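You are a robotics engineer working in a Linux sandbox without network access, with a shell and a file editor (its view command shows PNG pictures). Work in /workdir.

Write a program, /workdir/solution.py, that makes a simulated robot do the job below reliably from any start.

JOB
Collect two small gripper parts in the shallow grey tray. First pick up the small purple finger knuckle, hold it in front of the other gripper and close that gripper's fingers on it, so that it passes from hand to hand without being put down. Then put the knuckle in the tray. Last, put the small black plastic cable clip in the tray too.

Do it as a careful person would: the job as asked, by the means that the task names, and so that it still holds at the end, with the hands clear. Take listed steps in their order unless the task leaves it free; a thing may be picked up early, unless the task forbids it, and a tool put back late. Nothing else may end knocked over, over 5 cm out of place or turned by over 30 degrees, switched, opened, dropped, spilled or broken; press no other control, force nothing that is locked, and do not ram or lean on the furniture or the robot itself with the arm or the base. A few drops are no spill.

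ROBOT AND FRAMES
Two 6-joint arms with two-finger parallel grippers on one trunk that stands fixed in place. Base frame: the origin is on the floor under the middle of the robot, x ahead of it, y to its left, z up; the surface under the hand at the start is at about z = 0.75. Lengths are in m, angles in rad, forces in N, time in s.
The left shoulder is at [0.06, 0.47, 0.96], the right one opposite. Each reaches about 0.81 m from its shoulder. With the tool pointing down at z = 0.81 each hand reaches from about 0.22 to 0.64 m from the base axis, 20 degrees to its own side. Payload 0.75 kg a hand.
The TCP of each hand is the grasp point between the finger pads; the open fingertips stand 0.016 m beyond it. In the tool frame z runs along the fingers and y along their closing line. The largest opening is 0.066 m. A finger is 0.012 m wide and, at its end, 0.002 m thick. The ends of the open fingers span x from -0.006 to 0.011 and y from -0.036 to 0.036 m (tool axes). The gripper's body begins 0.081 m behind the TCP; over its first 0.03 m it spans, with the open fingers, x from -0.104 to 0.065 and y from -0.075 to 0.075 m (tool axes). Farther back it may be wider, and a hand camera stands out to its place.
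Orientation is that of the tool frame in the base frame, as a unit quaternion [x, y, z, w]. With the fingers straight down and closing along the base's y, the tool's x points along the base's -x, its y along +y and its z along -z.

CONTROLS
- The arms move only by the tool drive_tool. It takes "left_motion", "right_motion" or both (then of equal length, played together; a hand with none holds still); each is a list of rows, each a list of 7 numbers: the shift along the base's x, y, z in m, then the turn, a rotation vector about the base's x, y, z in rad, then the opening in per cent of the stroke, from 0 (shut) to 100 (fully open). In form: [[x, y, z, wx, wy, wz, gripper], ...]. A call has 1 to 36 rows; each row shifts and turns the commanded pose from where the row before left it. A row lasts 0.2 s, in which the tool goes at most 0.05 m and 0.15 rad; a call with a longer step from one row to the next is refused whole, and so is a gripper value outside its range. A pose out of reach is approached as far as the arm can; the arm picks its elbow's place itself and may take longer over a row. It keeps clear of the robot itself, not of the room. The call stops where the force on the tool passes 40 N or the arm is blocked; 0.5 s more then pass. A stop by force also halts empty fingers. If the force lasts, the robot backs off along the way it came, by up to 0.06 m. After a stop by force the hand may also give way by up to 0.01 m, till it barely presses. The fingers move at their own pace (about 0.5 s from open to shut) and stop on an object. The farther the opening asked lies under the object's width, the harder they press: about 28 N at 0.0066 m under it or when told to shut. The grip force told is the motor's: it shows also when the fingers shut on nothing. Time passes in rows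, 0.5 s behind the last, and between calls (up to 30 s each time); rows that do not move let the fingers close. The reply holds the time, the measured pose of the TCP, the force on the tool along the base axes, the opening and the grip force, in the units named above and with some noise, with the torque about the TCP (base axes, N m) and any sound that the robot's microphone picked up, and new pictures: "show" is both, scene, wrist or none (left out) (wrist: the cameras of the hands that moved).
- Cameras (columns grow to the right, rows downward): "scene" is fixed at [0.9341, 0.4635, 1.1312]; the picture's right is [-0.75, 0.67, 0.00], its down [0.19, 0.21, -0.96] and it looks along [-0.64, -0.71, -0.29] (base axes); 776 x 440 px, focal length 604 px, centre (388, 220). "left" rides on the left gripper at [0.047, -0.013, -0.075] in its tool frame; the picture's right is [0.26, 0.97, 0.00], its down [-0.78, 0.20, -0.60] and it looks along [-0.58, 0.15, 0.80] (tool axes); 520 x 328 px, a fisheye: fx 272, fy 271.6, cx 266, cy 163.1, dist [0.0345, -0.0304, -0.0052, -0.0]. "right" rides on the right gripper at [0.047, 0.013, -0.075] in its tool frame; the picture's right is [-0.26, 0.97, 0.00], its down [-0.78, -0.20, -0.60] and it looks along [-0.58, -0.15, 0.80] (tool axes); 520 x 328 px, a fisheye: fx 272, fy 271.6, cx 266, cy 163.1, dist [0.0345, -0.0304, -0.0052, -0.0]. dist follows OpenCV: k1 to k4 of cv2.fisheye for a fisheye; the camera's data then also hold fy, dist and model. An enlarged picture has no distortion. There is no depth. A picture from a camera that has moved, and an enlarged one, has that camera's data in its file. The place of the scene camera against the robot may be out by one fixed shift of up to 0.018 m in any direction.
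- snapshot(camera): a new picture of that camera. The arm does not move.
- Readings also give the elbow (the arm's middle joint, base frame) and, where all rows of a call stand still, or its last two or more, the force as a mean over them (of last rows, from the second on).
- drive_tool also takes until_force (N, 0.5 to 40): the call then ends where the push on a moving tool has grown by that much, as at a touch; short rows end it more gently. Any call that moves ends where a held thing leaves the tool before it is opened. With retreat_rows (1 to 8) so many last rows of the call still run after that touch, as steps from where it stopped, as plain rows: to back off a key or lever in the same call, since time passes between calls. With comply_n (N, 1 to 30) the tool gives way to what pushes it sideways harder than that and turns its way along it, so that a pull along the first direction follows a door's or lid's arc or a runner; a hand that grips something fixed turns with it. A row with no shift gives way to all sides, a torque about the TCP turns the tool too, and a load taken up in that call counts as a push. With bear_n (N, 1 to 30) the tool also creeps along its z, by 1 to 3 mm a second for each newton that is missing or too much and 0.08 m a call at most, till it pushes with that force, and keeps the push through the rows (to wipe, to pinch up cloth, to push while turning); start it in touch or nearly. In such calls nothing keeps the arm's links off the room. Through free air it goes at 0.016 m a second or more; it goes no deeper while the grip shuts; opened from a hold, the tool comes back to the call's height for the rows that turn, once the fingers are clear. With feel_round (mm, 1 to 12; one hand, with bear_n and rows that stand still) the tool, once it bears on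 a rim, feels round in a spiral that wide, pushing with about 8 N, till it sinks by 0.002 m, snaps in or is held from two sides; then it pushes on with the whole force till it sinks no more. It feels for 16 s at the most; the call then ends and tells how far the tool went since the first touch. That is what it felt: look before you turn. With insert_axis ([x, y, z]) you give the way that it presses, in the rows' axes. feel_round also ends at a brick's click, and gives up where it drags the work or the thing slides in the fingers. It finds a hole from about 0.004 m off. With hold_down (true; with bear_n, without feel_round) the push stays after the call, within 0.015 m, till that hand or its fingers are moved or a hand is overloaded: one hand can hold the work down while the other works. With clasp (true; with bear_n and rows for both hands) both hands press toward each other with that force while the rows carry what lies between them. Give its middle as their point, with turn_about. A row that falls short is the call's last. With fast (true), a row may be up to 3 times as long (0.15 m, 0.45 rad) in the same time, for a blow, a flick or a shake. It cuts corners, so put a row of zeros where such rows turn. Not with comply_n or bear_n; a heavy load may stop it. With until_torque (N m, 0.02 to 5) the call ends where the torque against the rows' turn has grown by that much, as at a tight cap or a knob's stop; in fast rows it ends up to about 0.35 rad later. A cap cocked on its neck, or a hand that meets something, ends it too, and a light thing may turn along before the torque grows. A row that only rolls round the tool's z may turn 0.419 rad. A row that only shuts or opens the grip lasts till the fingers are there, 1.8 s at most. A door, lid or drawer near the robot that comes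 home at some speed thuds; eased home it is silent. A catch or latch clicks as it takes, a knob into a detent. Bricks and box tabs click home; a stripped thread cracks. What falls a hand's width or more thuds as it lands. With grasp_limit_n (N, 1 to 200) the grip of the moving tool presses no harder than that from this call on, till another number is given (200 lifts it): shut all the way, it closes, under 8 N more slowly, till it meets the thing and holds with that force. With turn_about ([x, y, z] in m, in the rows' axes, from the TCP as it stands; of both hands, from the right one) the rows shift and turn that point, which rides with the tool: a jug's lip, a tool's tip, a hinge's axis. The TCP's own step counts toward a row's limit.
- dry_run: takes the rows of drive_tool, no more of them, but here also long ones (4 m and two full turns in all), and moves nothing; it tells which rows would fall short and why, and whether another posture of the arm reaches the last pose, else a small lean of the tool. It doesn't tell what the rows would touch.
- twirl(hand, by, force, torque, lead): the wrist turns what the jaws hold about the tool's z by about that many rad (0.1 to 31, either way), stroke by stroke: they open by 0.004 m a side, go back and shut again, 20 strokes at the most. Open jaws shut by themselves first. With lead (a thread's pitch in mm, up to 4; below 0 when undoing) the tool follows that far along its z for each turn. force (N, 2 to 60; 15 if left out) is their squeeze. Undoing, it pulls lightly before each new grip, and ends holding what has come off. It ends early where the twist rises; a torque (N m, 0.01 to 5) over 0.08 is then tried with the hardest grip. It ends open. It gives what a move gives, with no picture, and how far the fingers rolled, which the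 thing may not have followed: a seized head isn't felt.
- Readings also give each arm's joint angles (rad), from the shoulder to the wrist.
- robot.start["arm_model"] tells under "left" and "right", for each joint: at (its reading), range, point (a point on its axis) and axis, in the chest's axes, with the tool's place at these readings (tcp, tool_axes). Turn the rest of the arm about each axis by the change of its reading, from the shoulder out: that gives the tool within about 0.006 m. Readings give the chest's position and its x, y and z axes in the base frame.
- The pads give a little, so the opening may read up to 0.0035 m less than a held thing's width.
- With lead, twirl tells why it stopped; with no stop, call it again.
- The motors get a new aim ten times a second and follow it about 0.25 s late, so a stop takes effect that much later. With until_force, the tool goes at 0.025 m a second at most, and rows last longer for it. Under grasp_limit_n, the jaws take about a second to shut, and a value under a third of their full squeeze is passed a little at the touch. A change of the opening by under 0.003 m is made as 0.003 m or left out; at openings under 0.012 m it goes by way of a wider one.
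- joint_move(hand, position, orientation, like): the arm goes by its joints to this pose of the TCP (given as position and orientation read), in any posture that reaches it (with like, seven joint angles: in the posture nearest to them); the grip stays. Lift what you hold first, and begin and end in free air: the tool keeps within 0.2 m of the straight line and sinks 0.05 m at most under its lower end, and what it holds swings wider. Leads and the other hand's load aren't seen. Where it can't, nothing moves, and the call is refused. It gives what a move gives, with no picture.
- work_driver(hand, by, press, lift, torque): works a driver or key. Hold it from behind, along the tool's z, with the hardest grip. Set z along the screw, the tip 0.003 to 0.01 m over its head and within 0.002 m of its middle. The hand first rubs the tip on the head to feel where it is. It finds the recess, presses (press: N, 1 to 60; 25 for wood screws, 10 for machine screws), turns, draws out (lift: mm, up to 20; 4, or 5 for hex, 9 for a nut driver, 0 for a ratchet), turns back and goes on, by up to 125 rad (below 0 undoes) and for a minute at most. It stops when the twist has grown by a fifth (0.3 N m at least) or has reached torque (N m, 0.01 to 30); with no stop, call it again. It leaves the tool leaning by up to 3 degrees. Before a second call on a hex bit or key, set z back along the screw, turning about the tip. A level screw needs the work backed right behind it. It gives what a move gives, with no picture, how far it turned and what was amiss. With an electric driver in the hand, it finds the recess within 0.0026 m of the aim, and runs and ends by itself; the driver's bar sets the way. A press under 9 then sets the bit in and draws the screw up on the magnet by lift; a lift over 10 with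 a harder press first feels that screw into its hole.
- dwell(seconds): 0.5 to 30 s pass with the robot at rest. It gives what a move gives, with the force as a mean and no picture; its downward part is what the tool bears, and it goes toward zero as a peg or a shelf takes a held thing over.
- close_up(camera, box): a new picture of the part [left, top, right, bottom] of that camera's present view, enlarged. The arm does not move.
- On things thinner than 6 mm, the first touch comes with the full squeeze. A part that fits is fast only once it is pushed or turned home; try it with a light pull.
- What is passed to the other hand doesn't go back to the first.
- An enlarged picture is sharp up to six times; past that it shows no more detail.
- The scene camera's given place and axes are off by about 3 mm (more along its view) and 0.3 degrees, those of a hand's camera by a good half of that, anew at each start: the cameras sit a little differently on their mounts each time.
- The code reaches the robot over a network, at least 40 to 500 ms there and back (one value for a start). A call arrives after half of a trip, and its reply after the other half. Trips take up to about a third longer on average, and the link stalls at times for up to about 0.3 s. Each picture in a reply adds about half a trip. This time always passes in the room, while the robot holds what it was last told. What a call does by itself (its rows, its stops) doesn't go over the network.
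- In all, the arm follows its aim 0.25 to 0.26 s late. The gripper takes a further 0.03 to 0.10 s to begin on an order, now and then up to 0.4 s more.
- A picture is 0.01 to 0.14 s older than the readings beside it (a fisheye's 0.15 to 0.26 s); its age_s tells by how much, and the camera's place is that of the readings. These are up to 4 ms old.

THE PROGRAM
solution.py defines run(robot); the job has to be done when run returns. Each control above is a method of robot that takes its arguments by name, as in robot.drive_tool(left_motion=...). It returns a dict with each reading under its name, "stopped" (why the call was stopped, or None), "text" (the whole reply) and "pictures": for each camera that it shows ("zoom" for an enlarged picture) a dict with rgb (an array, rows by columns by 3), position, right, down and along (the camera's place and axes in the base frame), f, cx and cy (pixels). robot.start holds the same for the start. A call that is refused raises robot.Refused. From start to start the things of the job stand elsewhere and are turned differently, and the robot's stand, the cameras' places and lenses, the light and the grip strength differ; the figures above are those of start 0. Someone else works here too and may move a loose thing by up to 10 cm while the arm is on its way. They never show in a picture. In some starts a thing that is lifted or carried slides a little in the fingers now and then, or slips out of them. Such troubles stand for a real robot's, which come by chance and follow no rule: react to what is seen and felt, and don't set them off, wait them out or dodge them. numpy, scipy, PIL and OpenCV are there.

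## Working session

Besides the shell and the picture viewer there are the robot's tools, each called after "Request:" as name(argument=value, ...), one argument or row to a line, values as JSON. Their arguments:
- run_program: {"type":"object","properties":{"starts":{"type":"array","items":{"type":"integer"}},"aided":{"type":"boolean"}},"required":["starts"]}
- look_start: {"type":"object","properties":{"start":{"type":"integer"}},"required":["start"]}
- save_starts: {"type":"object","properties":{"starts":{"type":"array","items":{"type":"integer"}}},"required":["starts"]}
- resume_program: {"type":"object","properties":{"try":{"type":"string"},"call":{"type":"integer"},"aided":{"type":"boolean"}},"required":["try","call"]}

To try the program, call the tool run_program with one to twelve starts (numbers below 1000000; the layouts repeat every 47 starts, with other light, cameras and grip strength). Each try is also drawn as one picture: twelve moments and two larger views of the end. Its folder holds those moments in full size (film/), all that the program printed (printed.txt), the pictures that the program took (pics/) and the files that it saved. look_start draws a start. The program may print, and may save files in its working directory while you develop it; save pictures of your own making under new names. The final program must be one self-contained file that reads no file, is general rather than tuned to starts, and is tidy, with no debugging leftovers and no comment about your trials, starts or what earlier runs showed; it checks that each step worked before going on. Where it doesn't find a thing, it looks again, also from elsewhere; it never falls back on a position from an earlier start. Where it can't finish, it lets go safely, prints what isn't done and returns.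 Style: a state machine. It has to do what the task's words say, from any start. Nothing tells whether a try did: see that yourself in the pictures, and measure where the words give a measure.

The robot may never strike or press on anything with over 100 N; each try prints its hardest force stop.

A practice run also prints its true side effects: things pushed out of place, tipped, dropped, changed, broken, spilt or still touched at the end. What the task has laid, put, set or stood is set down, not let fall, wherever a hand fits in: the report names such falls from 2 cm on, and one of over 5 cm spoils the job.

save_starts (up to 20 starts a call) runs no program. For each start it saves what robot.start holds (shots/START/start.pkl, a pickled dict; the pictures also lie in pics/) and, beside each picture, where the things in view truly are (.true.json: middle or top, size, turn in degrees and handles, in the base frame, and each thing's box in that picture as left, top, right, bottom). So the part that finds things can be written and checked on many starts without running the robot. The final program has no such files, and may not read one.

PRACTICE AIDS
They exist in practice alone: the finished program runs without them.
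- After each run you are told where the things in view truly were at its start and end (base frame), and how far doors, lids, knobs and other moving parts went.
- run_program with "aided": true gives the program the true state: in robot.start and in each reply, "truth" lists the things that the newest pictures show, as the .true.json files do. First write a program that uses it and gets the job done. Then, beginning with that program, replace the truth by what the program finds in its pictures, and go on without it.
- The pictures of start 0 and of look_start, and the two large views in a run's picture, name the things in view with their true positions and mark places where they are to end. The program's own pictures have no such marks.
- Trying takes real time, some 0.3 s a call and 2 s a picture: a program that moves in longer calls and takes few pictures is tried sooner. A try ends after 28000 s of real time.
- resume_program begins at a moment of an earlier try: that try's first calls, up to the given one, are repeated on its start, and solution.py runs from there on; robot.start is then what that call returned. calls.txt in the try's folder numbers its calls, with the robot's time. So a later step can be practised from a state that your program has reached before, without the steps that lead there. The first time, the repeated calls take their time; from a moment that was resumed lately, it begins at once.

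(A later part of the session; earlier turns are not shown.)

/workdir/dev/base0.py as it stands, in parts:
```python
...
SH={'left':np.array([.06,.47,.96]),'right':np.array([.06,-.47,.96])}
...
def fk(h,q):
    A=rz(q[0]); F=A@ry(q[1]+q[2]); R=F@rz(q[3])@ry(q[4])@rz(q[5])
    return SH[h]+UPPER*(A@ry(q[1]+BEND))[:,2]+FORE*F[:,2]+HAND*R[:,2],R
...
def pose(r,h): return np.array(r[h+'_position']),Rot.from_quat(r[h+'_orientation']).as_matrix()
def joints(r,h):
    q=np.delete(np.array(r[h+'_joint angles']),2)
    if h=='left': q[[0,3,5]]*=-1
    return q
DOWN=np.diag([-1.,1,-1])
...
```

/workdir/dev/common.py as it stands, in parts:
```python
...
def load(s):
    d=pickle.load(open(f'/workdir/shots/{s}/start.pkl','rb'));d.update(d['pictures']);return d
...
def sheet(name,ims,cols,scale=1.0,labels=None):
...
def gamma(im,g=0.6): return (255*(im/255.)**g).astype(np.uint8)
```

```bash
cd /workdir/dev; python3 - <<'E'
from common import *
exec(open('base0.py').read())
np.set_printoptions(precision=1,suppress=True,linewidth=220)
log=pickle.load(open('/workdir/runs/005_start1/log.pkl','rb'))
prev=None
for t,q,r in log[1:]:
    h='left'
    m=joints(r,h)
    if prev is not None and (t[-1]=='1' or (t[-1]=='3' and t[:2]!='sm')): print(t,'dcmd',(q[h]-prev[0])*1000,'dmeas',(m-prev[1])*1000,'err',(q[h]-m)*1000,'perr',(fk(h,q[h])[0]-r[h+'_position'])*1000)
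    prev=q[h],m
for run in ('005_start1','005_start2'):
  log=pickle.load(open(f'/workdir/runs/{run}/log.pkl','rb'))
  for h in SH:
    for ip in range(4):
        D=[];Er=[]
        for a,b in zip(log[1:],log[2:]):
            if b[0]==f'rand{ip}': D.append(joints(b[2],h)-joints(a[2],h));Er.append(b[1][h]-joints(b[2],h))
        D=np.array(D);Er=np.array(Er)*1000
        hi=np.array([np.mean(Er[D[:,j]>.015,j]) for j in range(6)]);lo=np.array([np.mean(Er[D[:,j]<-.015,j]) for j in range(6)])
        print(run,h,ip,'band',(hi-lo)/2,'mid',(hi+lo)/2)
E
```

```text
big1 dcmd [ 161.7  332.4 -524.4 -128.3  222.9   74.3] dmeas [ 155.  335. -513. -124.  197.   58.] err [  1.4  18.9 -23.5   5.   11.3  -2.6] perr [ 3.9 -1.1 -3.1]
still1 dcmd [0. 0. 0. 0. 0. 0.] dmeas [ 0.  0. -2.  0.  2.  0.] err [  1.4  18.9 -21.5   5.    9.3  -2.6] perr [ 3.5 -0.7 -3.3]
rand1 dcmd [ 15.4  14.4 -29.   26.   43.3 -40.4] dmeas [ 18.  15. -28.  21.  42. -32.] err [ -1.3  18.3 -22.5  10.   10.6 -11. ] perr [ 3.7 -0.8 -2.8]
still1 dcmd [0. 0. 0. 0. 0. 0.] dmeas [ 0.  0. -2.  0.  0.  0.] err [ -1.3  18.3 -20.5  10.   10.6 -11. ] perr [ 3.3 -0.8 -2.9]
rand1 dcmd [  2.2 -29.6  57.9   0.6 -89.3  13.7] dmeas [  3.   0.  40.   5. -77.   9.] err [ -2.1 -11.3  -2.6   5.7  -1.8  -6.3] perr [ 2.5 -1.8  7. ]
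rand1 dcmd [ -2.    2.5 -47.6 -73.9  76.7  54.8] dmeas [  0.   0. -22. -75.  68.  58.] err [ -4.   -8.7 -28.1   6.8   6.9  -9.5] perr [ 6.  -5.8 11.6]
rand1 dcmd [ 2.5 -3.  38.  82.5 14.8 12.5] dmeas [ 2.  0. 21. 77. 12.  7.] err [ -3.5 -11.7 -11.2  12.3   9.7  -4. ] perr [ 2.3 -1.3  8.3]
still1 dcmd [0. 0. 0. 0. 0. 0.] dmeas [ 0. -1.  1.  3.  2.  3.] err [ -3.5 -10.7 -12.2   9.3   7.7  -7. ] perr [ 2.9 -2.5  8.4]
rand1 dcmd [ -2.2  34.1  -2.1 -70.5 -93.2 -14.6] dmeas [  0.   5.   0. -64. -77.  -9.] err [ -5.7  18.3 -14.3   2.8  -8.5 -12.6] perr [ 1.6 -4.7 -5.2]
rand1 dcmd [-5.8 -4.8 -1.  -6.2 79.6 16.5] dmeas [-4.  0.  0. -9. 67.  9.] err [ -7.5  13.5 -15.3   5.7   4.1  -5.1] perr [ 0.3 -3.6 -2.2]
rand1 dcmd [  0.5   0.2   5.3   4.1 -81.3   1.8] dmeas [ -1.   0.  -1.   2. -70.   0.] err [-6.  13.7 -9.1  7.8 -7.2 -3.3] perr [ 1.4 -2.2 -3.9]
still1 dcmd [0. 0. 0. 0. 0. 0.] dmeas [ 0.  2.  0.  0. -4.  0.] err [-6.  11.7 -9.1  7.8 -3.2 -3.3] perr [ 1.2 -1.9 -3.7]
rand1 dcmd [-29.4 -28.9  -1.3 -12.7  82.3 -14.8] dmeas [-27.   0.   0.  -6.  70.  -7.] err [ -8.5 -17.3 -10.4   1.1   9.2 -11.1] perr [-0.1 -5.1 10.3]
rand1 dcmd [ -0.8  34.4 -46.4  96.4 -64.1  -1. ] dmeas [  0.   0. -28.  86. -61.   0.] err [ -9.2  17.1 -28.7  11.5   6.1 -12.1] perr [ 2.9 -5.9 -1. ]
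rand1 dcmd [  5.6  -0.2   2.8  -7.1  61.  -66.7] dmeas [  0.   0.  -6.   2.  52. -71.] err [ -3.6  17.  -19.9   2.5  15.1  -7.8] perr [ 0.9 -2.  -2.5]
still1 dcmd [0. 0. 0. 0. 0. 0.] dmeas [ 0.  0.  0.  0.  2. -2.] err [ -3.6  17.  -19.9   2.5  13.1  -5.8] perr [ 1.  -2.2 -2.4]
small1 dcmd [ 3.  4. -6. -8.  8.  8.] dmeas [ 0.  1. -1. -6. 11.  5.] err [ -0.6  20.  -24.9   0.5  10.1  -2.8] perr [ 2.3 -2.7 -3.1]
small1 dcmd [ 3.  4. -6. -8.  8.  8.] dmeas [  2.   2.  -2. -10.   3.   9.] err [  0.4  22.  -28.9   2.5  15.1  -3.8] perr [ 2.8 -2.3 -3.1]
small1 dcmd [ 3.  4. -6. -8.  8.  8.] dmeas [  2.   7. -14.  -5.  14.   3.] err [  1.4  19.  -20.9  -0.5   9.1   1.2] perr [ 2.6 -1.9 -3.3]
small1 dcmd [ 3.  4. -6. -8.  8.  8.] dmeas [  5.   4.  -5. -11.  11.   9.] err [ -0.6  19.  -21.9   2.5   6.1   0.2] perr [ 2.7 -2.1 -3.6]
small1 dcmd [ 3.  4. -6. -8.  8.  8.] dmeas [  4.   7.  -7. -10.   7.  10.] err [ -1.6  16.  -20.9   4.5   7.1  -1.8] perr [ 2.7 -1.5 -2.6]
small1 dcmd [-3.  4. -6. -8.  8.  8.] dmeas [  0.   8. -14.  -5.  15.   9.] err [ -4.6  12.  -12.9   1.5   0.1  -2.8] perr [ 0.7 -3.5 -2.4]
small1 dcmd [-3.  4. -6. -8.  8.  8.] dmeas [ -2.   0.   0. -11.   2.   5.] err [ -5.6  16.  -18.9   4.5   6.1   0.2] perr [ 0.8 -3.6 -2.7]
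small1 dcmd [-3.  4. -6. -8.  8.  8.] dmeas [-4.  4. -2. -9.  5.  7.] err [ -4.6  16.  -22.9   5.5   9.1   1.2] perr [ 1.5 -3.6 -2.2]
small1 dcmd [-3.  4. -6. -8.  8.  8.] dmeas [ -1.   2.  -5. -10.   9.  16.] err [ -6.6  18.  -23.9   7.5   8.1  -6.8] perr [ 1.4 -3.4 -2.8]
small1 dcmd [-3.  4. -6. -8.  8.  8.] dmeas [ -4.   7. -11.  -2.  14.   2.] err [ -5.6  15.  -18.9   1.5   2.1  -0.8] perr [ 1.4 -4.1 -2.7]
small1 dcmd [ 3.  4.  6.  8.  8. -8.] dmeas [ 0.  0.  6.  4.  0. -2.] err [ -2.6  19.  -18.9   5.5  10.1  -6.8] perr [ 1.3 -1.1 -4.4]
small1 dcmd [ 3.  4.  6.  8.  8. -8.] dmeas [ 0.  0.  5.  5.  5. -7.] err [  0.4  23.  -17.9   8.5  13.1  -7.8] perr [ 1.9  1.1 -6.2]
small1 dcmd [ 3.  4.  6.  8.  8. -8.] dmeas [  0.   0.  12.  10.   2. -10.] err [  3.4  27.  -23.9   6.5  19.1  -5.8] perr [ 2.6  1.4 -6.2]
small1 dcmd [ 3.  4.  6.  8.  8. -8.] dmeas [ 4.  7.  3.  4. 10. -6.] err [  2.4  24.  -20.9  10.5  17.1  -7.8] perr [ 2.3  1.8 -6.1]
small1 dcmd [ 3.  4.  6.  8.  8. -8.] dmeas [  3.   3.   4.  14.  13. -10.] err [  2.4  25.  -18.9   4.5  12.1  -5.8] perr [ 1.5  0.6 -6.4]
small1 dcmd [ 3. -4. -6.  8.  8. -8.] dmeas [ 4.  0.  2.  5.  3. -4.] err [  1.4  21.  -26.9   7.5  17.1  -9.8] perr [ 3.5 -0.3 -2.6]
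small1 dcmd [ 3. -4. -6.  8.  8. -8.] dmeas [  5.   0.   0.   9.  12. -14.] err [ -0.6  17.  -32.9   6.5  13.1  -3.8] perr [ 5.4 -2.8  0.3]
small1 dcmd [ 3. -4. -6.  8.  8. -8.] dmeas [  2.   0. -11.   7.  11.  -7.] err [  0.4  13.  -27.9   7.5  10.1  -4.8] perr [ 5.6 -2.2  1.6]
small1 dcmd [ 3. -4. -6.  8.  8. -8.] dmeas [ 1.  0. -7. 10.  9. -5.] err [  2.4   9.  -26.9   5.5   9.1  -7.8] perr [ 5.8 -2.7  3.2]
small1 dcmd [ 3. -4. -6.  8.  8. -8.] dmeas [ 6.  0. -8.  2.  8. -7.] err [ -0.6   5.  -24.9  11.5   9.1  -8.8] perr [ 5.6 -2.4  4.3]
big3 dcmd [  120.6   -65.6   503.3 -2582.4   965.9 -2154.9] dmeas [  118.   -51.   494. -2423.   909. -2298.] err [ -7.4   1.    8.6 -45.7  40.6  27.4] perr [1.5 0.7 7.2]
still3 dcmd [0. 0. 0. 0. 0. 0.] dmeas [ 2.  0.  0. -2.  4. -2.] err [ -9.4   1.    8.6 -43.7  36.6  29.4] perr [ 1.  -0.2  6.8]
rand3 dcmd [ 13.5  11.7 -20.9  43.8  36.   39.7] dmeas [ 9.  0. -6. 32. 31. 33.] err [ -4.9  12.7  -6.3 -31.9  41.6  36.1] perr [ 3.4 -1.8  5.7]
still3 dcmd [0. 0. 0. 0. 0. 0.] dmeas [0. 0. 0. 0. 2. 0.] err [ -4.9  12.7  -6.3 -31.9  39.6  36.1] perr [ 2.9 -1.4  5.3]
rand3 dcmd [ -1.6 -30.3  -2.6  -6.7 -83.5 -66.9] dmeas [  0. -17.  -1.   2. -79. -63.] err [ -6.5  -0.7  -7.9 -40.6  35.2  32.3] perr [ 4.7 -2.5 11. ]
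rand3 dcmd [-28.7  32.3   3.5 -85.7  77.5 -10.7] dmeas [-21.   2.  -2. -81.  72. -12.] err [-14.1  29.6  -2.4 -45.3  40.6  33.6] perr [ 0.7 -2.4 -3.2]
rand3 dcmd [ 34.6 -29.2  38.3   9.6  -4.7  80.6] dmeas [28.  0. 28.  7. -5. 73.] err [ -7.5   0.4   7.9 -42.6  40.9  41.2] perr [0.9 0.7 7.2]
still3 dcmd [0. 0. 0. 0. 0. 0.] dmeas [0. 0. 2. 0. 0. 2.] err [ -7.5   0.4   5.9 -42.6  40.9  39.2] perr [1.3 0.3 7.5]
rand3 dcmd [-28.6  28.    5.3  73.8  24.5   5.3] dmeas [-30.   0.   7.  63.  17.   5.] err [ -6.1  28.4   4.2 -31.8  48.4  39.5] perr [-1.1 -0.2 -3.7]
rand3 dcmd [ -0.6 -25.6 -49.4  12.7 -16.3 -17.1] dmeas [  0.  -2. -39.  16.  -5. -12.] err [ -6.7   4.8  -6.2 -35.2  37.2  34.4] perr [ 2.9 -2.6  8.9]
rand3 dcmd [ 23.9  23.9  10.5  -8.   -3.8 -80.4] dmeas [ 30.   0.  -2.   9.   0. -82.] err [-12.8  28.7   6.3 -52.2  33.4  36. ] perr [ 0.7 -0.8 -5.3]
still3 dcmd [0. 0. 0. 0. 0. 0.] dmeas [ 0.  0.  4. -4.  0.  0.] err [-12.8  28.7   2.3 -48.2  33.4  36. ] perr [ 0.9 -1.6 -4.3]
rand3 dcmd [ -0.2 -28.2  39.9 -82.6 -56.8  15.6] dmeas [  0.  -4.  37. -73. -56.   5.] err [-13.    4.5   5.2 -57.8  32.6  46.6] perr [ 2.1 -0.7  5.1]
rand3 dcmd [-0.4 36.9 -7.2 -3.2 72.6 -1. ] dmeas [  1.   0.   1. -14.  58.   7.] err [-14.4  41.4  -3.  -47.   47.2  38.6] perr [ 0.  -2.7 -6.7]
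rand3 dcmd [-30.3 -37.    7.9  94.1 -91.1  64.3] dmeas [-34.   0.   0.  85. -77.  56.] err [-10.7   4.4   4.9 -37.9  33.1  46.9] perr [-0.1 -1.8  5.3]
still3 dcmd [0. 0. 0. 0. 0. 0.] dmeas [ 0.  0.  0.  2. -2.  0.] err [-10.7   4.4   4.9 -39.9  35.1  46.9] perr [ 0.3 -1.8  5.3]
005_start1 left 0 band [2.4 nan 9.3 7.1 5.9 1.2] mid [-2.1  nan -8.3  3.3 -4.8 -5.6]
005_start1 left 1 band [ 3.6  nan  9.8  3.2  6.  -0.1] mid [ -4.9   nan -16.7   8.1   3.2  -9.5]
005_start1 left 2 band [ 2.6  nan  8.5  7.1  3.  -5.7] mid [-10.1   nan  -4.9  66.6 -14.1 -66.8]
005_start1 left 3 band [0.1 nan 6.4 8.7 5.4 3.6] mid [-10.2   nan   0.2 -42.9  39.   37.8]
005_start1 right 0 band [4.1 nan 8.5 4.4 6.3 3.2] mid [  1.8   nan -13.8   0.4   2.8   1.9]
005_start1 right 1 band [ 2.1  nan 11.   3.7  6.5  2. ] mid [  1.4   nan -18.8  -2.6   6.9   4.6]
005_start1 right 2 band [ 0.3  nan  6.6 -0.9  4.8  2.8] mid [  8.8   nan -14.  -55.7  -3.6  58.3]
005_start1 right 3 band [3.6 nan 9.9 2.8 7.5 4.3] mid [ 11.3   nan  -7.3  40.3  25.4 -30.5]
005_start2 left 0 band [1.6 nan 6.5 4.6 6.8 3.9] mid [  3.1   nan -10.8  -6.2  -1.4   6. ]
005_start2 left 1 band [3.1 nan 8.3 4.9 8.5 2. ] mid [  1.6   nan -17.2  -3.3   4.1  -0.3]
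005_start2 left 2 band [ 3.3  nan  7.5 -3.   4.9 -1.9] mid [ -6.8   nan -11.9  50.1   0.4 -57.9]
005_start2 left 3 band [ 3.8  nan 11.1  6.3  6.1  5.8] mid [-14.5   nan   2.9 -49.7  29.4  37. ]
005_start2 right 0 band [3.6 nan 4.7 4.3 4.7 1.5] mid [  1.3   nan -14.3  -1.8  -0.9   1.9]
005_start2 right 1 band [4.6 nan 6.5 5.6 4.6 4.3] mid [  3.9   nan -23.3  -4.4   6.2   2.6]
005_start2 right 2 band [ 1.   nan  6.8 -1.4  4.9  0.3] mid [ 12.6   nan -11.9 -63.4  -8.2  69.6]
005_start2 right 3 band [4.  nan 4.6 5.8 5.5 4.4] mid [  9.6   nan   0.4  43.3  38.4 -42. ]
numpy/_core/fromnumeric.py:3860: RuntimeWarning: Mean of empty slice.
  return _methods._mean(a, axis=axis, dtype=dtype,
numpy/_core/_methods.py:144: RuntimeWarning: invalid value encountered in scalar divide
  ret = ret.dtype.type(ret / rcount)
```

View /workdir/runs/005_start2/film.png

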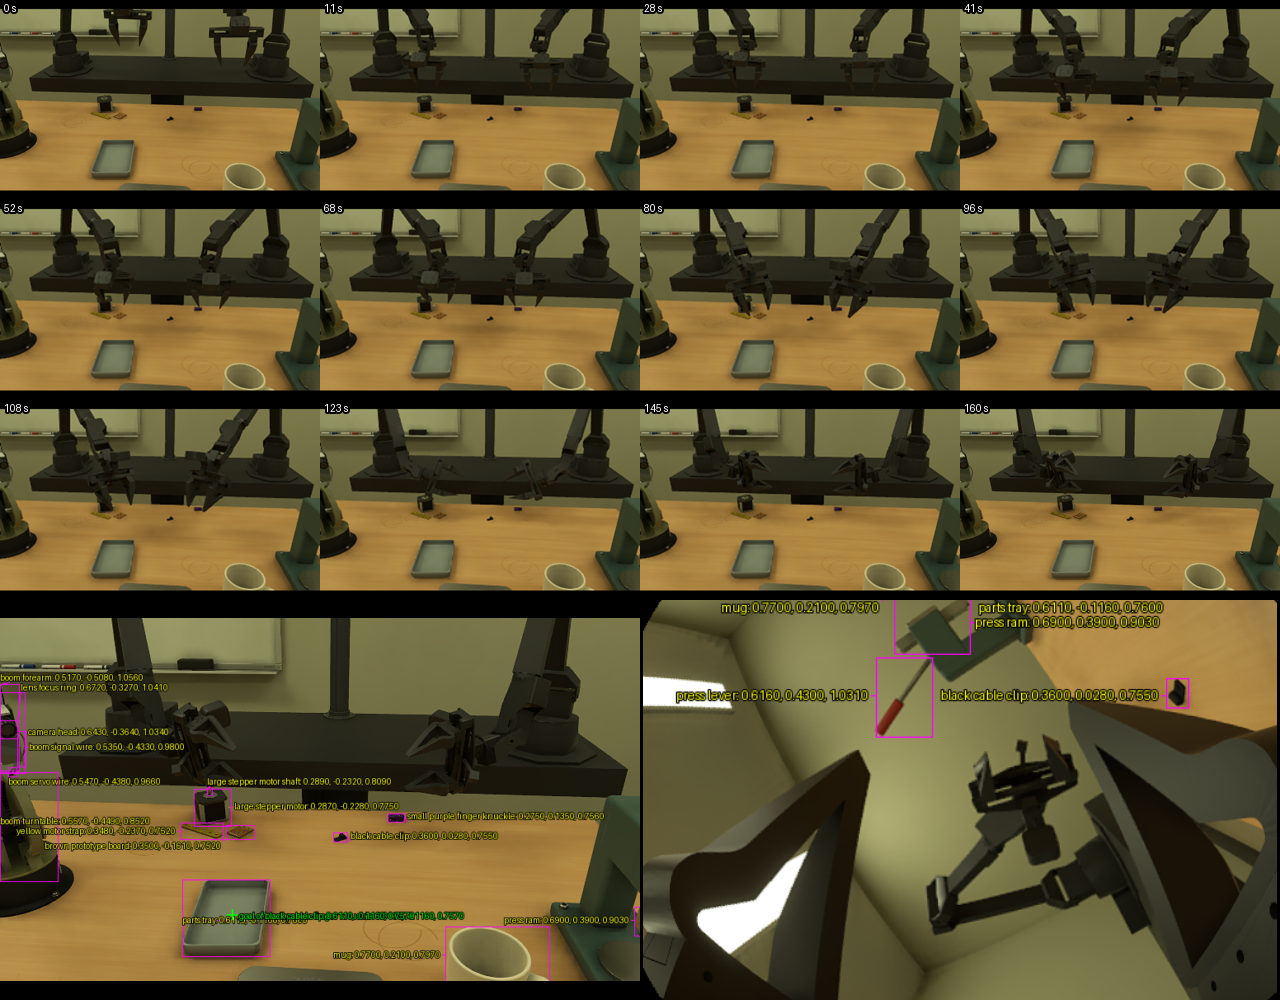

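```bash
cd /workdir/dev; python3 - <<'E'
from common import *
exec(open('base0.py').read())
np.set_printoptions(precision=1,suppress=True,linewidth=220)
for run in ('005_start1','005_start2'):
  log=pickle.load(open(f'/workdir/runs/{run}/log.pkl','rb'))
  for h in SH:
    print(run,h,'start dev',Rot.from_matrix(DOWN@pose(log[0][2],h)[1].T).as_rotvec()*1000)
    for ip in range(4):
      o=[]
      for k in ('big','rand','small'):
        Es=[]
        for t,q,r in log[1:]:
            if t==f'{k}{ip}':
                p,R=fk(h,q[h]);pm,Rm=pose(r,h);Es.append(np.r_[p-pm,Rot.from_matrix(R@Rm.T).as_rotvec()]*1000)
        o.append(np.mean(Es,0))
      print('  ',ip,*o)
# force vs error
log=pickle.load(open(f'/workdir/runs/005_start1/log.pkl','rb'))
def jac(h,q):
    p,R=fk(h,q);J=[]
    for j in range(6):
        d=np.zeros(6);d[j]=1e-5;p2,R2=fk(h,q+d);J.append(np.r_[p2-p,Rot.from_matrix(R2@R.T).as_rotvec()]/1e-5)
    return np.array(J).T
np.set_printoptions(precision=2)
for h in SH:
 for ip in (0,1,3):
  T=[];Es=[]
  for t,q,r in log[1:]:
    if t[-1]==str(ip):
        m=joints(r,h);T.append(jac(h,m).T@np.r_[r[h+'_ft_force'],r[h+'_wrist_torque']]);Es.append(q[h]-m)
  T=np.array(T);Es=np.array(Es)
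  fit=[np.polyfit(Es[:,j],T[:,j],1) for j in range(6)]
  print(h,ip,'K',np.array([f[0] for f in fit]),'off',np.array([f[1] for f in fit]),'res',np.array([np.std(T[:,j]-np.polyval(fit[j],Es[:,j])) for j in range(6)]),'range',np.ptp(T,axis=0))
E
```

```text
005_start1 left start dev [-10.  -8.   2.]
   0 [  1.9  -0.7   1.8 -10.  -10.   -2. ] [ 1.9 -2.3 -0.1 -3.1 -5.5  0.8] [ 1.4 -1.2 -3.   6.5 -3.4 -1.2]
   1 [ 3.9 -1.1 -3.1  8.   4.   2. ] [ 2.1 -3.3  2.   0.4 -8.9 -0.6] [ 2.7 -1.8 -2.5  7.7  1.1  0.1]
   2 [  5.9  -2.2  12.4 -10.3 -39.    6.8] [  2.7  -1.9   5.2  -0.5 -24.8   8.7] [  2.8  -1.9   0.2   4.5 -19.1   8.7]
   3 [  1.5   0.7   7.2 -36.8 -20.9  23.7] [  1.4  -1.5   2.4 -27.7 -26.3  16.4] [  2.    0.7   2.9 -27.6 -27.6  21.4]
005_start1 right start dev [ 8. -8.  0.]
   0 [  1.2  -1.1  -7.2 -10.    6.   -0. ] [ 2.2  3.3  1.3  5.  -3.5  0. ] [ 2.4  2.8 -0.5 -2.2 -3.   0.6]
   1 [ 4.9  2.9 -1.5  4.   2.  -4. ] [ 2.9  2.9  3.2  3.  -5.7  0.2] [ 2.9  2.7 -0.7 -4.2  3.  -1.4]
   2 [  5.    3.9  13.5  13.3 -35.9  -5.5] [  3.5   3.2   7.1   2.7 -20.3  -7.1] [  3.6   3.6   2.6  -1.2 -16.   -8.6]
   3 [  3.1  -0.6   8.3  34.  -27.7 -24.5] [  2.7   2.7   4.3  24.9 -23.9 -17. ] [  2.9   1.2   5.1  24.1 -25.4 -22.1]
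005_start2 left start dev [ -8. -10.   0.]
   0 [ -0.2  -2.3   3.2 -14.  -10.   -4. ] [ 2.1 -2.6  0.4 -7.6 -0.8 -0.6] [ 1.3 -1.7 -3.4  2.7  2.8  0.1]
   1 [ 4.8 -2.1 -3.8  2.  10.   6. ] [ 2.  -2.5  1.3 -3.8 -1.1  0.8] [ 1.9 -1.7 -2.8  4.8  9.4  2.3]
   2 [  4.7  -2.5  12.6 -14.4 -33.4   4.7] [  2.7  -2.8   6.2  -0.8 -16.4   7.3] [  2.3  -2.2   0.6   5.7 -11.7   6.5]
   3 [  2.4  -0.7   7.3 -32.8 -23.2  28.7] [  0.7  -1.4   2.4 -22.  -21.2  21.7] [  1.7  -0.1   4.1 -23.2 -27.1  26.3]
005_start2 right start dev [10. -6. -4.]
   0 [  3.7   0.9   3.8  14.  -10.   -2. ] [ 2.7  3.4  0.2  3.9 -4.4  1.8] [ 2.1  2.5 -3.8 -6.  -3.8  1.7]
   1 [ 5.5  2.2 -5.4 -4.   4.  -0. ] [ 3.7  3.3  0.1 -0.7 -4.9  2.8] [ 3.2  2.2 -3.  -7.1  1.5  0.6]
   2 [  5.3   3.4  13.9  13.7 -40.4  -1.6] [  3.7   3.    5.5   0.1 -24.   -7.2] [  3.2   3.6   0.   -4.8 -18.8  -8.8]
   3 [  2.2   0.    7.6  38.4 -31.4 -19.3] [  1.7   1.6   1.1  25.2 -25.6 -17.2] [  3.3   1.1   2.7  25.9 -30.5 -23.2]
left 0 K [ -35.95  -37.66 -455.69   -8.63    5.65    0.74] off [-0.04  0.5  -3.23  0.02 -0.34 -0.01] res [0.32 1.27 1.7  0.13 1.84 0.08] range [ 1.34  5.21 10.26  0.63  5.67  0.29]
left 1 K [ -43.72  -20.59 -296.45  -23.8   -47.04    0.16] off [-0.17  1.02 -3.39  0.1   1.86  0.  ] res [0.23 1.59 3.13 0.15 2.14 0.04] range [ 0.99  5.91 11.65  0.61  7.52  0.16]
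left 3 K [  -6.39 -196.81 -238.54   14.87  -21.06   -4.18] off [ 0.41  4.83  1.12  0.46 -0.26  0.19] res [0.71 0.83 1.15 0.57 0.91 0.05] range [2.79 7.74 5.96 1.89 3.37 0.21]
right 0 K [ -71.05  -46.68 -429.23   -8.09   12.57   -6.76] off [ 0.1   0.5  -5.66  0.02 -0.16  0.05] res [0.25 1.33 1.4  0.18 1.68 0.07] range [1.24 5.65 9.85 0.68 5.78 0.27]
right 1 K [ -39.17  -11.72 -432.47  -20.98   64.33   -0.04] off [ 0.1   0.62 -8.33  0.    0.5  -0.  ] res [0.29 1.65 1.9  0.15 2.16 0.04] range [ 1.36  6.47 10.89  0.83  7.14  0.19]
right 3 K [  13.35 -210.24 -227.13  -21.36  -17.98   -5.15] off [-0.5   3.49 -0.04  1.04 -0.61 -0.18] res [0.75 0.7  1.01 0.59 0.99 0.05] range [2.39 7.35 6.58 2.14 3.54 0.24]
```

```bash
cd /workdir/dev; cat > base1.py <<'E'
import numpy as np, pickle, cv2
from scipy.spatial.transform import Rotation as Rot
UPPER, BEND, FORE, HAND = float(np.hypot(0.0595, 0.3)), float(np.arctan2(0.0595, 0.3)), 0.3, 0.1998
SH={'left':np.array([.06,.47,.96]),'right':np.array([.06,-.47,.96])}
BAND=np.array([.0025,.015,.007,.004,.005,.003])
def rz(a): c,s=np.cos(a),np.sin(a); return np.array([[c,-s,0],[s,c,0],[0,0,1.]])
def ry(a): c,s=np.cos(a),np.sin(a); return np.array([[c,0,s],[0,1.,0],[-s,0,c]])
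def rx(a): c,s=np.cos(a),np.sin(a); return np.array([[1.,0,0],[0,c,-s],[0,s,c]])
def fk(h,q):
    A=rz(q[0]); F=A@ry(q[1]+q[2]); R=F@rz(q[3])@ry(q[4])@rz(q[5])
    return SH[h]+UPPER*(A@ry(q[1]+BEND))[:,2]+FORE*F[:,2]+HAND*R[:,2],R
def ik(h,p,R):
    w=p-HAND*R[:,2]-SH[h]; d=np.linalg.norm(w)
    c=(d*d-UPPER**2-FORE**2)/(2*UPPER*FORE)
    if abs(c)>1: return None
    e=np.arccos(c); a=np.arctan2(w[1],w[0])
    up=np.arctan2(np.hypot(w[0],w[1]),w[2])-np.arctan2(FORE*np.sin(e),UPPER+FORE*np.cos(e))
    M=(rz(a)@ry(up+e)).T@R
    return np.array([a,up-BEND,e+BEND,np.arctan2(M[1,2],M[0,2]),np.arccos(np.clip(M[2,2],-1,1)),np.arctan2(M[2,1],-M[2,0])])
def pose(r,h): return np.array(r[h+'_position']),Rot.from_quat(r[h+'_orientation']).as_matrix()
DOWN=np.diag([-1.,1,-1])
def cam_R(p):
    R=np.array([p['right'],p['down'],p['along']],float).T
    u,_,vt=np.linalg.svd(R); return u@vt
def proj(p,X):
    c=(np.atleast_2d(X)-np.array(p['position']))@cam_R(p)
    if p.get('model')=='fisheye':
        r=np.hypot(c[:,0],c[:,1]); th=np.arctan2(r,c[:,2]);k=p['dist']
        s=th*(1+k[0]*th**2+k[1]*th**4+k[2]*th**6+k[3]*th**8)/np.maximum(r,1e-9)
    else: s=1/c[:,2]
    return np.c_[p['cx']+p['f']*c[:,0]*s,p['cy']+p.get('fy',p['f'])*c[:,1]*s]
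class Rig:
    def __init__(s,robot):
        s.robot=robot; s.r=robot.start; s.g={h:100 for h in SH}; s.log=[]
    def play(s,h,Q,tag='',**kw):
        P=[fk(h,q) for q in Q]
        rows=[[*map(float,b[0]-a[0]),*map(float,Rot.from_matrix(b[1]@a[1].T).as_rotvec()),s.g[h]] for a,b in zip(P,P[1:])]
        for i in range(0,len(rows),36):
            s.r=s.robot.drive_tool(**{h+'_motion':rows[i:i+36]},**kw)
            if s.r['stopped']: print('STOP',tag,s.r['stopped'])
    def move(s,h,p,R,tag='',iters=4,tol=.001):
        qt=ik(h,p,R)
        for it in range(iters):
            pm,Rm=pose(s.r,h); q=ik(h,pm,Rm); d=qt-q
            if it and np.linalg.norm(p-pm)<tol: break
            n=max(1,int(np.ceil(np.abs(d).sum()/0.12)),int(np.ceil(np.linalg.norm(p-pm)/0.025)))
            lead=BAND*np.clip(d/.001,-1,1)
            s.play(h,[q]+[q+d*i/n+lead for i in range(1,n+1)]+[qt+lead]*2+[qt],tag)
            s.log.append(('mv',(h,tag,it,q,qt,p),s.r))
    def grip(s,h,g,n=3,**kw):
        s.g[h]=g; s.r=s.robot.drive_tool(**{h+'_motion':[[0]*6+[g]]*n},**kw); s.log.append(('grip',h,s.r))
    def snap(s,tag,cam):
        r=s.robot.snapshot(camera=cam); s.log.append((tag,s.r,r)); return r['pictures'][cam]
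    def zoom(s,tag,cam,box):
        r=s.robot.close_up(camera=cam,box=[int(x) for x in box]); s.log.append((tag,s.r,r)); return r['pictures']['zoom']
    def dump(s): pickle.dump([('start',None,s.robot.start)]+s.log,open('log.pkl','wb'))
E
cat base1.py - > ../solution.py <<'E'
def run(robot):
    g=Rig(robot); T={t['name']:t for t in robot.start['truth']}
    for h in SH:
        g.zoom('tips_'+h,h,[170,30,370,190] if h=='left' else [160,30,370,190])
    def zat(tag,cam,uv,half,W=520,H=328):
        u=np.clip(uv[0],half,W-half);v=np.clip(uv[1],half,H-half)
        return g.zoom(tag,cam,[u-half,v-half,u+half,v+half])
    sc=robot.start['pictures']['scene']
    for h,n in (('left','small purple finger knuckle'),('right','black cable clip')):
        t=T[n]; c=np.array(t['centre']); yaw=np.radians((t['yaw']+90)%180-90); tag=n.split()[-1]
        p0,R0=pose(g.r,h)
        zat('scene_'+tag,'scene',proj(sc,c)[0],30,776,440)
        for dy,tilt,d in ((0,0,.06),(0,0,.025),(0,-.5,.035),(1.57 if yaw<0 else -1.57,0,.04),(1.57 if yaw<0 else -1.57,-.55,.04),(.8 if yaw<0 else -.8,.4,.04)):
            R=rz(yaw+dy)@ry(tilt)@DOWN; p=c-R[:,2]*d
            if ik(h,p,R) is None: continue
            g.move(h,p+[0,0,.03],R,'hover',iters=1)
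            g.move(h,p,R,'near')
            pic=g.snap('snap_'+tag,h)
            zat('zoom_'+tag,h,proj(pic,c)[0],70)
            if dy==0 and tilt==0 and d<.03:
                for dp in ([.003,0,0],[0,.003,0],[0,0,.003],[-.002,-.002,0],[0,0,-.003]):
                    p=p+dp; g.move(h,p,R,'fine',tol=.0007)
            g.move(h,p+[0,0,.03],R,'up',iters=1)
        g.move(h,p0,R0,'home',iters=1)
    t=T['parts tray']; c=np.array(t['centre']); az=np.arctan2(c[1]+.47,c[0]-.06)
    zat('scene_tray','scene',proj(sc,c)[0],100,776,440)
    for roll,tilt,d in ((0,-.55,.12),(0,-.55,.05),(2.6,-.55,.09)):
        R=rz(az)@ry(tilt)@DOWN@rz(roll); p=c-R[:,2]*d
        if ik('right',p,R) is None: continue
        g.move('right',p,R,'tray'); g.snap('snap_tray','right')
    g.snap('scene','scene')
    g.dump()
E
```

```text
(no output)
```

Request:
run_program(
  starts=[6,31],
  aided=true,
)

```text
start 6: the program ran to its end; ended at 240 s after 150 calls; force stops 0; side effects: none; picture: runs/006_start6/film.png
truly, at the start (base frame, m): small purple finger knuckle middle [0.34, 0.075, 0.756], turned 174.0 degrees; parts tray middle [0.527, -0.034, 0.76], turned 143.0 degrees; black cable clip middle [0.307, -0.057, 0.755], turned 120.0 degrees; large stepper motor shaft middle [0.296, -0.233, 0.809], turned to 0.0 degrees (shut 0.0, open 360.0); large stepper motor middle [0.295, -0.229, 0.775], turned 110.0 degrees; brown prototype board middle [0.35, -0.162, 0.752], turned 59.0 degrees; yellow motor strap middle [0.348, -0.238, 0.752], turned 63.0 degrees; boom servo wire middle [0.547, -0.438, 0.966]; camera head middle [0.643, -0.364, 1.034], turned to 0.0 degrees (shut 0.0, open 40.0); boom video cable middle [0.581, -0.444, 0.98]; lens focus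 ring middle [0.672, -0.327, 1.041], turned to 0.0 degrees (shut 0.0, open 120.0); camera head lead middle [0.626, -0.412, 1.01]; boom turntable middle [0.557, -0.449, 0.852], turned to -0.0 degrees (shut 0.0, open 20.0); boom forearm middle [0.517, -0.508, 1.056], turned to 0.0 degrees (shut 0.0, open 25.0); press lever middle [0.616, 0.43, 1.031], turned to -0.0 degrees (shut 0.0, open 125.0); boom upper link middle [0.512, -0.539, 0.987], turned to -0.0 degrees (shut 0.0, open 20.0)
truly, at the end (base frame, m): small purple finger knuckle middle [0.34, 0.075, 0.756], turned 174.0 degrees; parts tray middle [0.456, -0.094, 0.76], turned 146.0 degrees; black cable clip middle [0.307, -0.057, 0.755], turned 120.0 degrees; brown prototype board middle [0.35, -0.162, 0.752], turned 59.0 degrees; yellow motor strap middle [0.348, -0.238, 0.752], turned 63.0 degrees; large stepper motor shaft middle [0.296, -0.233, 0.809], turned to 0.0 degrees (shut 0.0, open 360.0); large stepper motor middle [0.295, -0.229, 0.775], turned 110.0 degrees; parts scale middle [0.825, 0.01, 0.759], turned 90.0 degrees; lens focus ring middle [0.672, -0.327, 1.041], turned to 0.0 degrees (shut 0.0, open 120.0); mug middle [0.77, 0.21, 0.797], turned 60.0 degrees; camera head middle [0.643, -0.364, 1.034], turned to 0.0 degrees (shut 0.0, open 40.0); boom turntable middle [0.557, -0.449, 0.852], turned to -0.0 degrees (shut 0.0, open 20.0); boom servo wire middle [0.547, -0.438, 0.966]; boom video cable middle [0.581, -0.444, 0.98]; parts scale tare button middle [0.911, 0.065, 0.769], slid to -0.0 (shut 0.0, open 0.002)
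truly, parts that move: large stepper motor shaft turns from 0 (shut) to 360 (open) degrees: 0 at the start, 0 to 0 on the way, 0 at the end; camera head turns from 0 (shut) to 40 (open) degrees: 0 at the start, 0 to 0 on the way, 0 at the end; lens focus ring turns from 0 (shut) to 120 (open) degrees: 0 at the start, 0 to 0 on the way, 0 at the end; boom turntable turns from 0 (shut) to 20 (open) degrees: -0 at the start, -0 to -0 on the way, -0 at the end; boom forearm turns from 0 (shut) to 25 (open) degrees: 0 at the start, 0 to 0 on the way, 0 at the end; press lever turns from 0 (shut) to 125 (open) degrees: -0 at the start, -0 to -0 on the way, -0 at the end; boom upper link turns from 0 (shut) to 20 (open) degrees: -0 at the start, -0 to -0 on the way, -0 at the end; press ram slides from 0 (shut) to 34 (open) mm: 0 at the start, 0 to 0 on the way, 0 at the end

start 31: the program ran to its end; ended at 223 s after 137 calls; force stops 0; side effects: none; picture: runs/006_start31/film.png
truly, at the start (base frame, m): small purple finger knuckle middle [0.339, 0.112, 0.756], turned 55.0 degrees; parts tray middle [0.513, -0.059, 0.76], turned 17.0 degrees; black cable clip middle [0.298, -0.128, 0.755], turned 179.0 degrees; boom signal wire middle [0.535, -0.433, 0.98]; large stepper motor shaft middle [0.296, -0.233, 0.809], turned to 0.0 degrees (shut 0.0, open 360.0); boom servo wire middle [0.547, -0.438, 0.966]; large stepper motor middle [0.295, -0.229, 0.775], turned 110.0 degrees; yellow motor strap middle [0.348, -0.238, 0.752], turned 63.0 degrees; boom video cable middle [0.581, -0.444, 0.98]; camera head middle [0.643, -0.364, 1.034], turned to 0.0 degrees (shut 0.0, open 40.0); brown prototype board middle [0.35, -0.162, 0.752], turned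 59.0 degrees; camera head lead middle [0.626, -0.412, 1.01]; lens focus ring middle [0.672, -0.327, 1.041], turned to 0.0 degrees (shut 0.0, open 120.0); boom forearm middle [0.517, -0.508, 1.056], turned to 0.0 degrees (shut 0.0, open 25.0); boom turntable middle [0.557, -0.449, 0.852], turned to -0.0 degrees (shut 0.0, open 20.0); boom upper link middle [0.512, -0.539, 0.987], turned to -0.0 degrees (shut 0.0, open 20.0)
truly, at the end (base frame, m): small purple finger knuckle middle [0.339, 0.112, 0.756], turned 55.0 degrees; parts tray middle [0.448, -0.073, 0.76], turned 17.0 degrees; black cable clip middle [0.298, -0.128, 0.755], turned 179.0 degrees; brown prototype board middle [0.35, -0.162, 0.752], turned 59.0 degrees; yellow motor strap middle [0.348, -0.238, 0.752], turned 63.0 degrees; large stepper motor shaft middle [0.296, -0.233, 0.809], turned to 0.0 degrees (shut 0.0, open 360.0); large stepper motor middle [0.295, -0.229, 0.775], turned 110.0 degrees; boom turntable middle [0.557, -0.449, 0.852], turned to -0.0 degrees (shut 0.0, open 20.0); parts scale middle [0.825, 0.01, 0.759], turned 90.0 degrees; boom signal wire middle [0.535, -0.433, 0.98]; boom servo wire middle [0.547, -0.438, 0.966]
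truly, parts that move: large stepper motor shaft turns from 0 (shut) to 360 (open) degrees: 0 at the start, 0 to 0 on the way, 0 at the end; camera head turns from 0 (shut) to 40 (open) degrees: 0 at the start, 0 to 0 on the way, 0 at the end; lens focus ring turns from 0 (shut) to 120 (open) degrees: 0 at the start, 0 to 0 on the way, 0 at the end; boom forearm turns from 0 (shut) to 25 (open) degrees: 0 at the start, 0 to 0 on the way, 0 at the end; boom turntable turns from 0 (shut) to 20 (open) degrees: -0 at the start, -0 to -0 on the way, -0 at the end; boom upper link turns from 0 (shut) to 20 (open) degrees: -0 at the start, -0 to -0 on the way, -0 at the end; press lever turns from 0 (shut) to 125 (open) degrees: -0 at the start, -0 to -0 on the way, -0 at the end
```

```bash
cd /workdir/dev; python3 - <<'E'
from common import *
exec(open('base1.py').read())
np.set_printoptions(precision=1,suppress=True,linewidth=220)
for run in ('006_start6','006_start31'):
  log=pickle.load(open(f'/workdir/runs/{run}/log.pkl','rb'))
  line='';last=None
  for t,a,r in log[1:]:
    tr=[x for x in r.get('truth',[]) if x['name']=='parts tray']
    if tr and tr[0]['centre']!=last: last=tr[0]['centre'];print('\nTRAY',t,r.get('time_s'),last,end='')
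    if t=='mv' and run=='006_start6' and a[1] in('near','fine','tray'):
        h,tag,it,q,qt,p=a
        if it==0: print('\n',h,tag,end=' ')
        print((pose(r,h)[0]-p)*1000,end=' ')
print()
for run in ('006_start6','006_start31'):
  log=pickle.load(open(f'/workdir/runs/{run}/log.pkl','rb'))
  Z=[gamma(r['pictures']['zoom']['rgb'],.7) for t,a,r in log if t in('zoom_knuckle','zoom_clip')]
  if run=='006_start6': sheet('z.png',Z,4,.75)
sheet('w.png',[r['pictures']['zoom']['rgb'] for t,a,r in log if t in('tips_left','tips_right','scene_tray')]+[r['pictures']['right']['rgb'] for t,a,r in log if t in('snap_tray',)],3,.7)
E
```

```text
TRAY tips_left None [0.527, -0.034, 0.76]
 left near [-1.9  2.1 -0.1] [ 0.6  0.1 -0.8] [-0.1 -0.2 -0.4] 
 left near [-0.3  1.9  0.9] [-0.7 -1.6 -1. ] [-0.3  0.4 -0.6] 
 left fine [0.5 0.4 1.2] [0.2 0.9 0.7] [ 1.9 -1.5  0.9] [-0.4  1.3 -1.7] 
 left fine [-0.3  1.2 -3.1] [-0.6 -0.7 -0.3] [-1.   0.   0.1] [0.4 0.3 0.1] 
 left fine [ 0.3  0.3 -0.8] [-0.1  0.7 -1. ] [-1.7 -0.5  0.3] [-0.2  0.7  0.7] 
 left fine [ 1.4 -1.5  1.1] [-0.8 -0.1  1.5] [ 1.3 -0.7  0. ] [-0.5 -0.4  0.1] 
 left fine [1.  0.6 2. ] [ 0.2 -0.7  1.6] [-0.8  1.5 -0.3] [ 0.5 -1.   0.8] 
 left near [ 1.1 -0.6  5.3] [-1.4  2.5 -1.2] [ 0.2 -1.4 -1.4] [ 0.7  0.5 -1.2] 
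 left near [-0.7  1.   0.6] [0.9 1.2 0. ] [-0.9 -0.4  0. ] 
 left near [-0.9  0.5  1.4] [-0.2 -0.7  1.2] [ 0.5  0.5 -2.3] [ 0.3 -1.1  0.7] 
 left near [ 0.5 -0.2  4. ] [-1.   0.4 -0.2] [ 1.  -0.1  0.1] [-0.5 -0.8 -0.5] 
 right near [ 2.1 -0.8  0.1] [ 1.1  0.4 -0.5] [-0.1  0.1 -1.5] [-1.4 -0.8 -1.3] 
 right near [ 0.2 -0.3 -2. ] [ 0.5 -0.4 -1.7] [ 1.1  0.7 -1.1] [-1.8 -0.2 -0.8] 
 right fine [-1.5  1.7 -0.5] [ 1.3 -0.5  0.7] [ 0.3 -0.9  0.7] [1.4 1.3 0.9] 
 right fine [-1.2  1.3  3.4] [ 2.3 -1.  -0.3] [-1.5  0.3 -1.6] [ 0.  -0.8 -0.7] 
 right fine [-0.8  0.  -3.2] [-0.1 -0.4 -1. ] [-0.8 -0.4 -0.5] [ 0.7 -0.3 -0.3] 
 right fine [-1.1 -0.1 -0.1] [0.  0.  2.7] [1.8 1.7 3.6] [-0.9  0.9 -0.1] 
 right fine [2.5 0.  1.7] [-3.1 -1.2 -1. ] [2.7 1.5 1.8] [-0.6  1.  -0.3] 
 right near [0.1 0.1 0.5] 
 right near [ 0.2 -1.4  5.8] [ 0.3  0.6 -0.6] 
 right near [-1.6  0.9  4.2] [0.9 0.5 0.9] [-0.3 -3.  -1.2] [0.7 1.5 1.3] 
 right near [-1.8  1.2  0.1] [ 0.1 -0.3 -0.9] 
 right tray [-5.4 -2.  -1.8] [ 1.  -0.1 -1.6] [ 1.4  0.3 -2. ] [ 0.  -1.1 -3.3] 
TRAY mv 224.6 [0.456, -0.094, 0.76]
 right tray [1.3 0.5 5.8] [ 0.9 -0.4  1. ] [-1.2  0.6  0.1] [-0.4  0.  -0. ] 
 right tray [-3.5 -0.6 -9.8] [ 1.1 -0.5 -0.3] [-0.9 -0.4  0.7] [-0.2  0.7  1.7] 
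TRAY tips_left None [0.513, -0.059, 0.76]
TRAY mv 212.2 [0.448, -0.073, 0.76]
```

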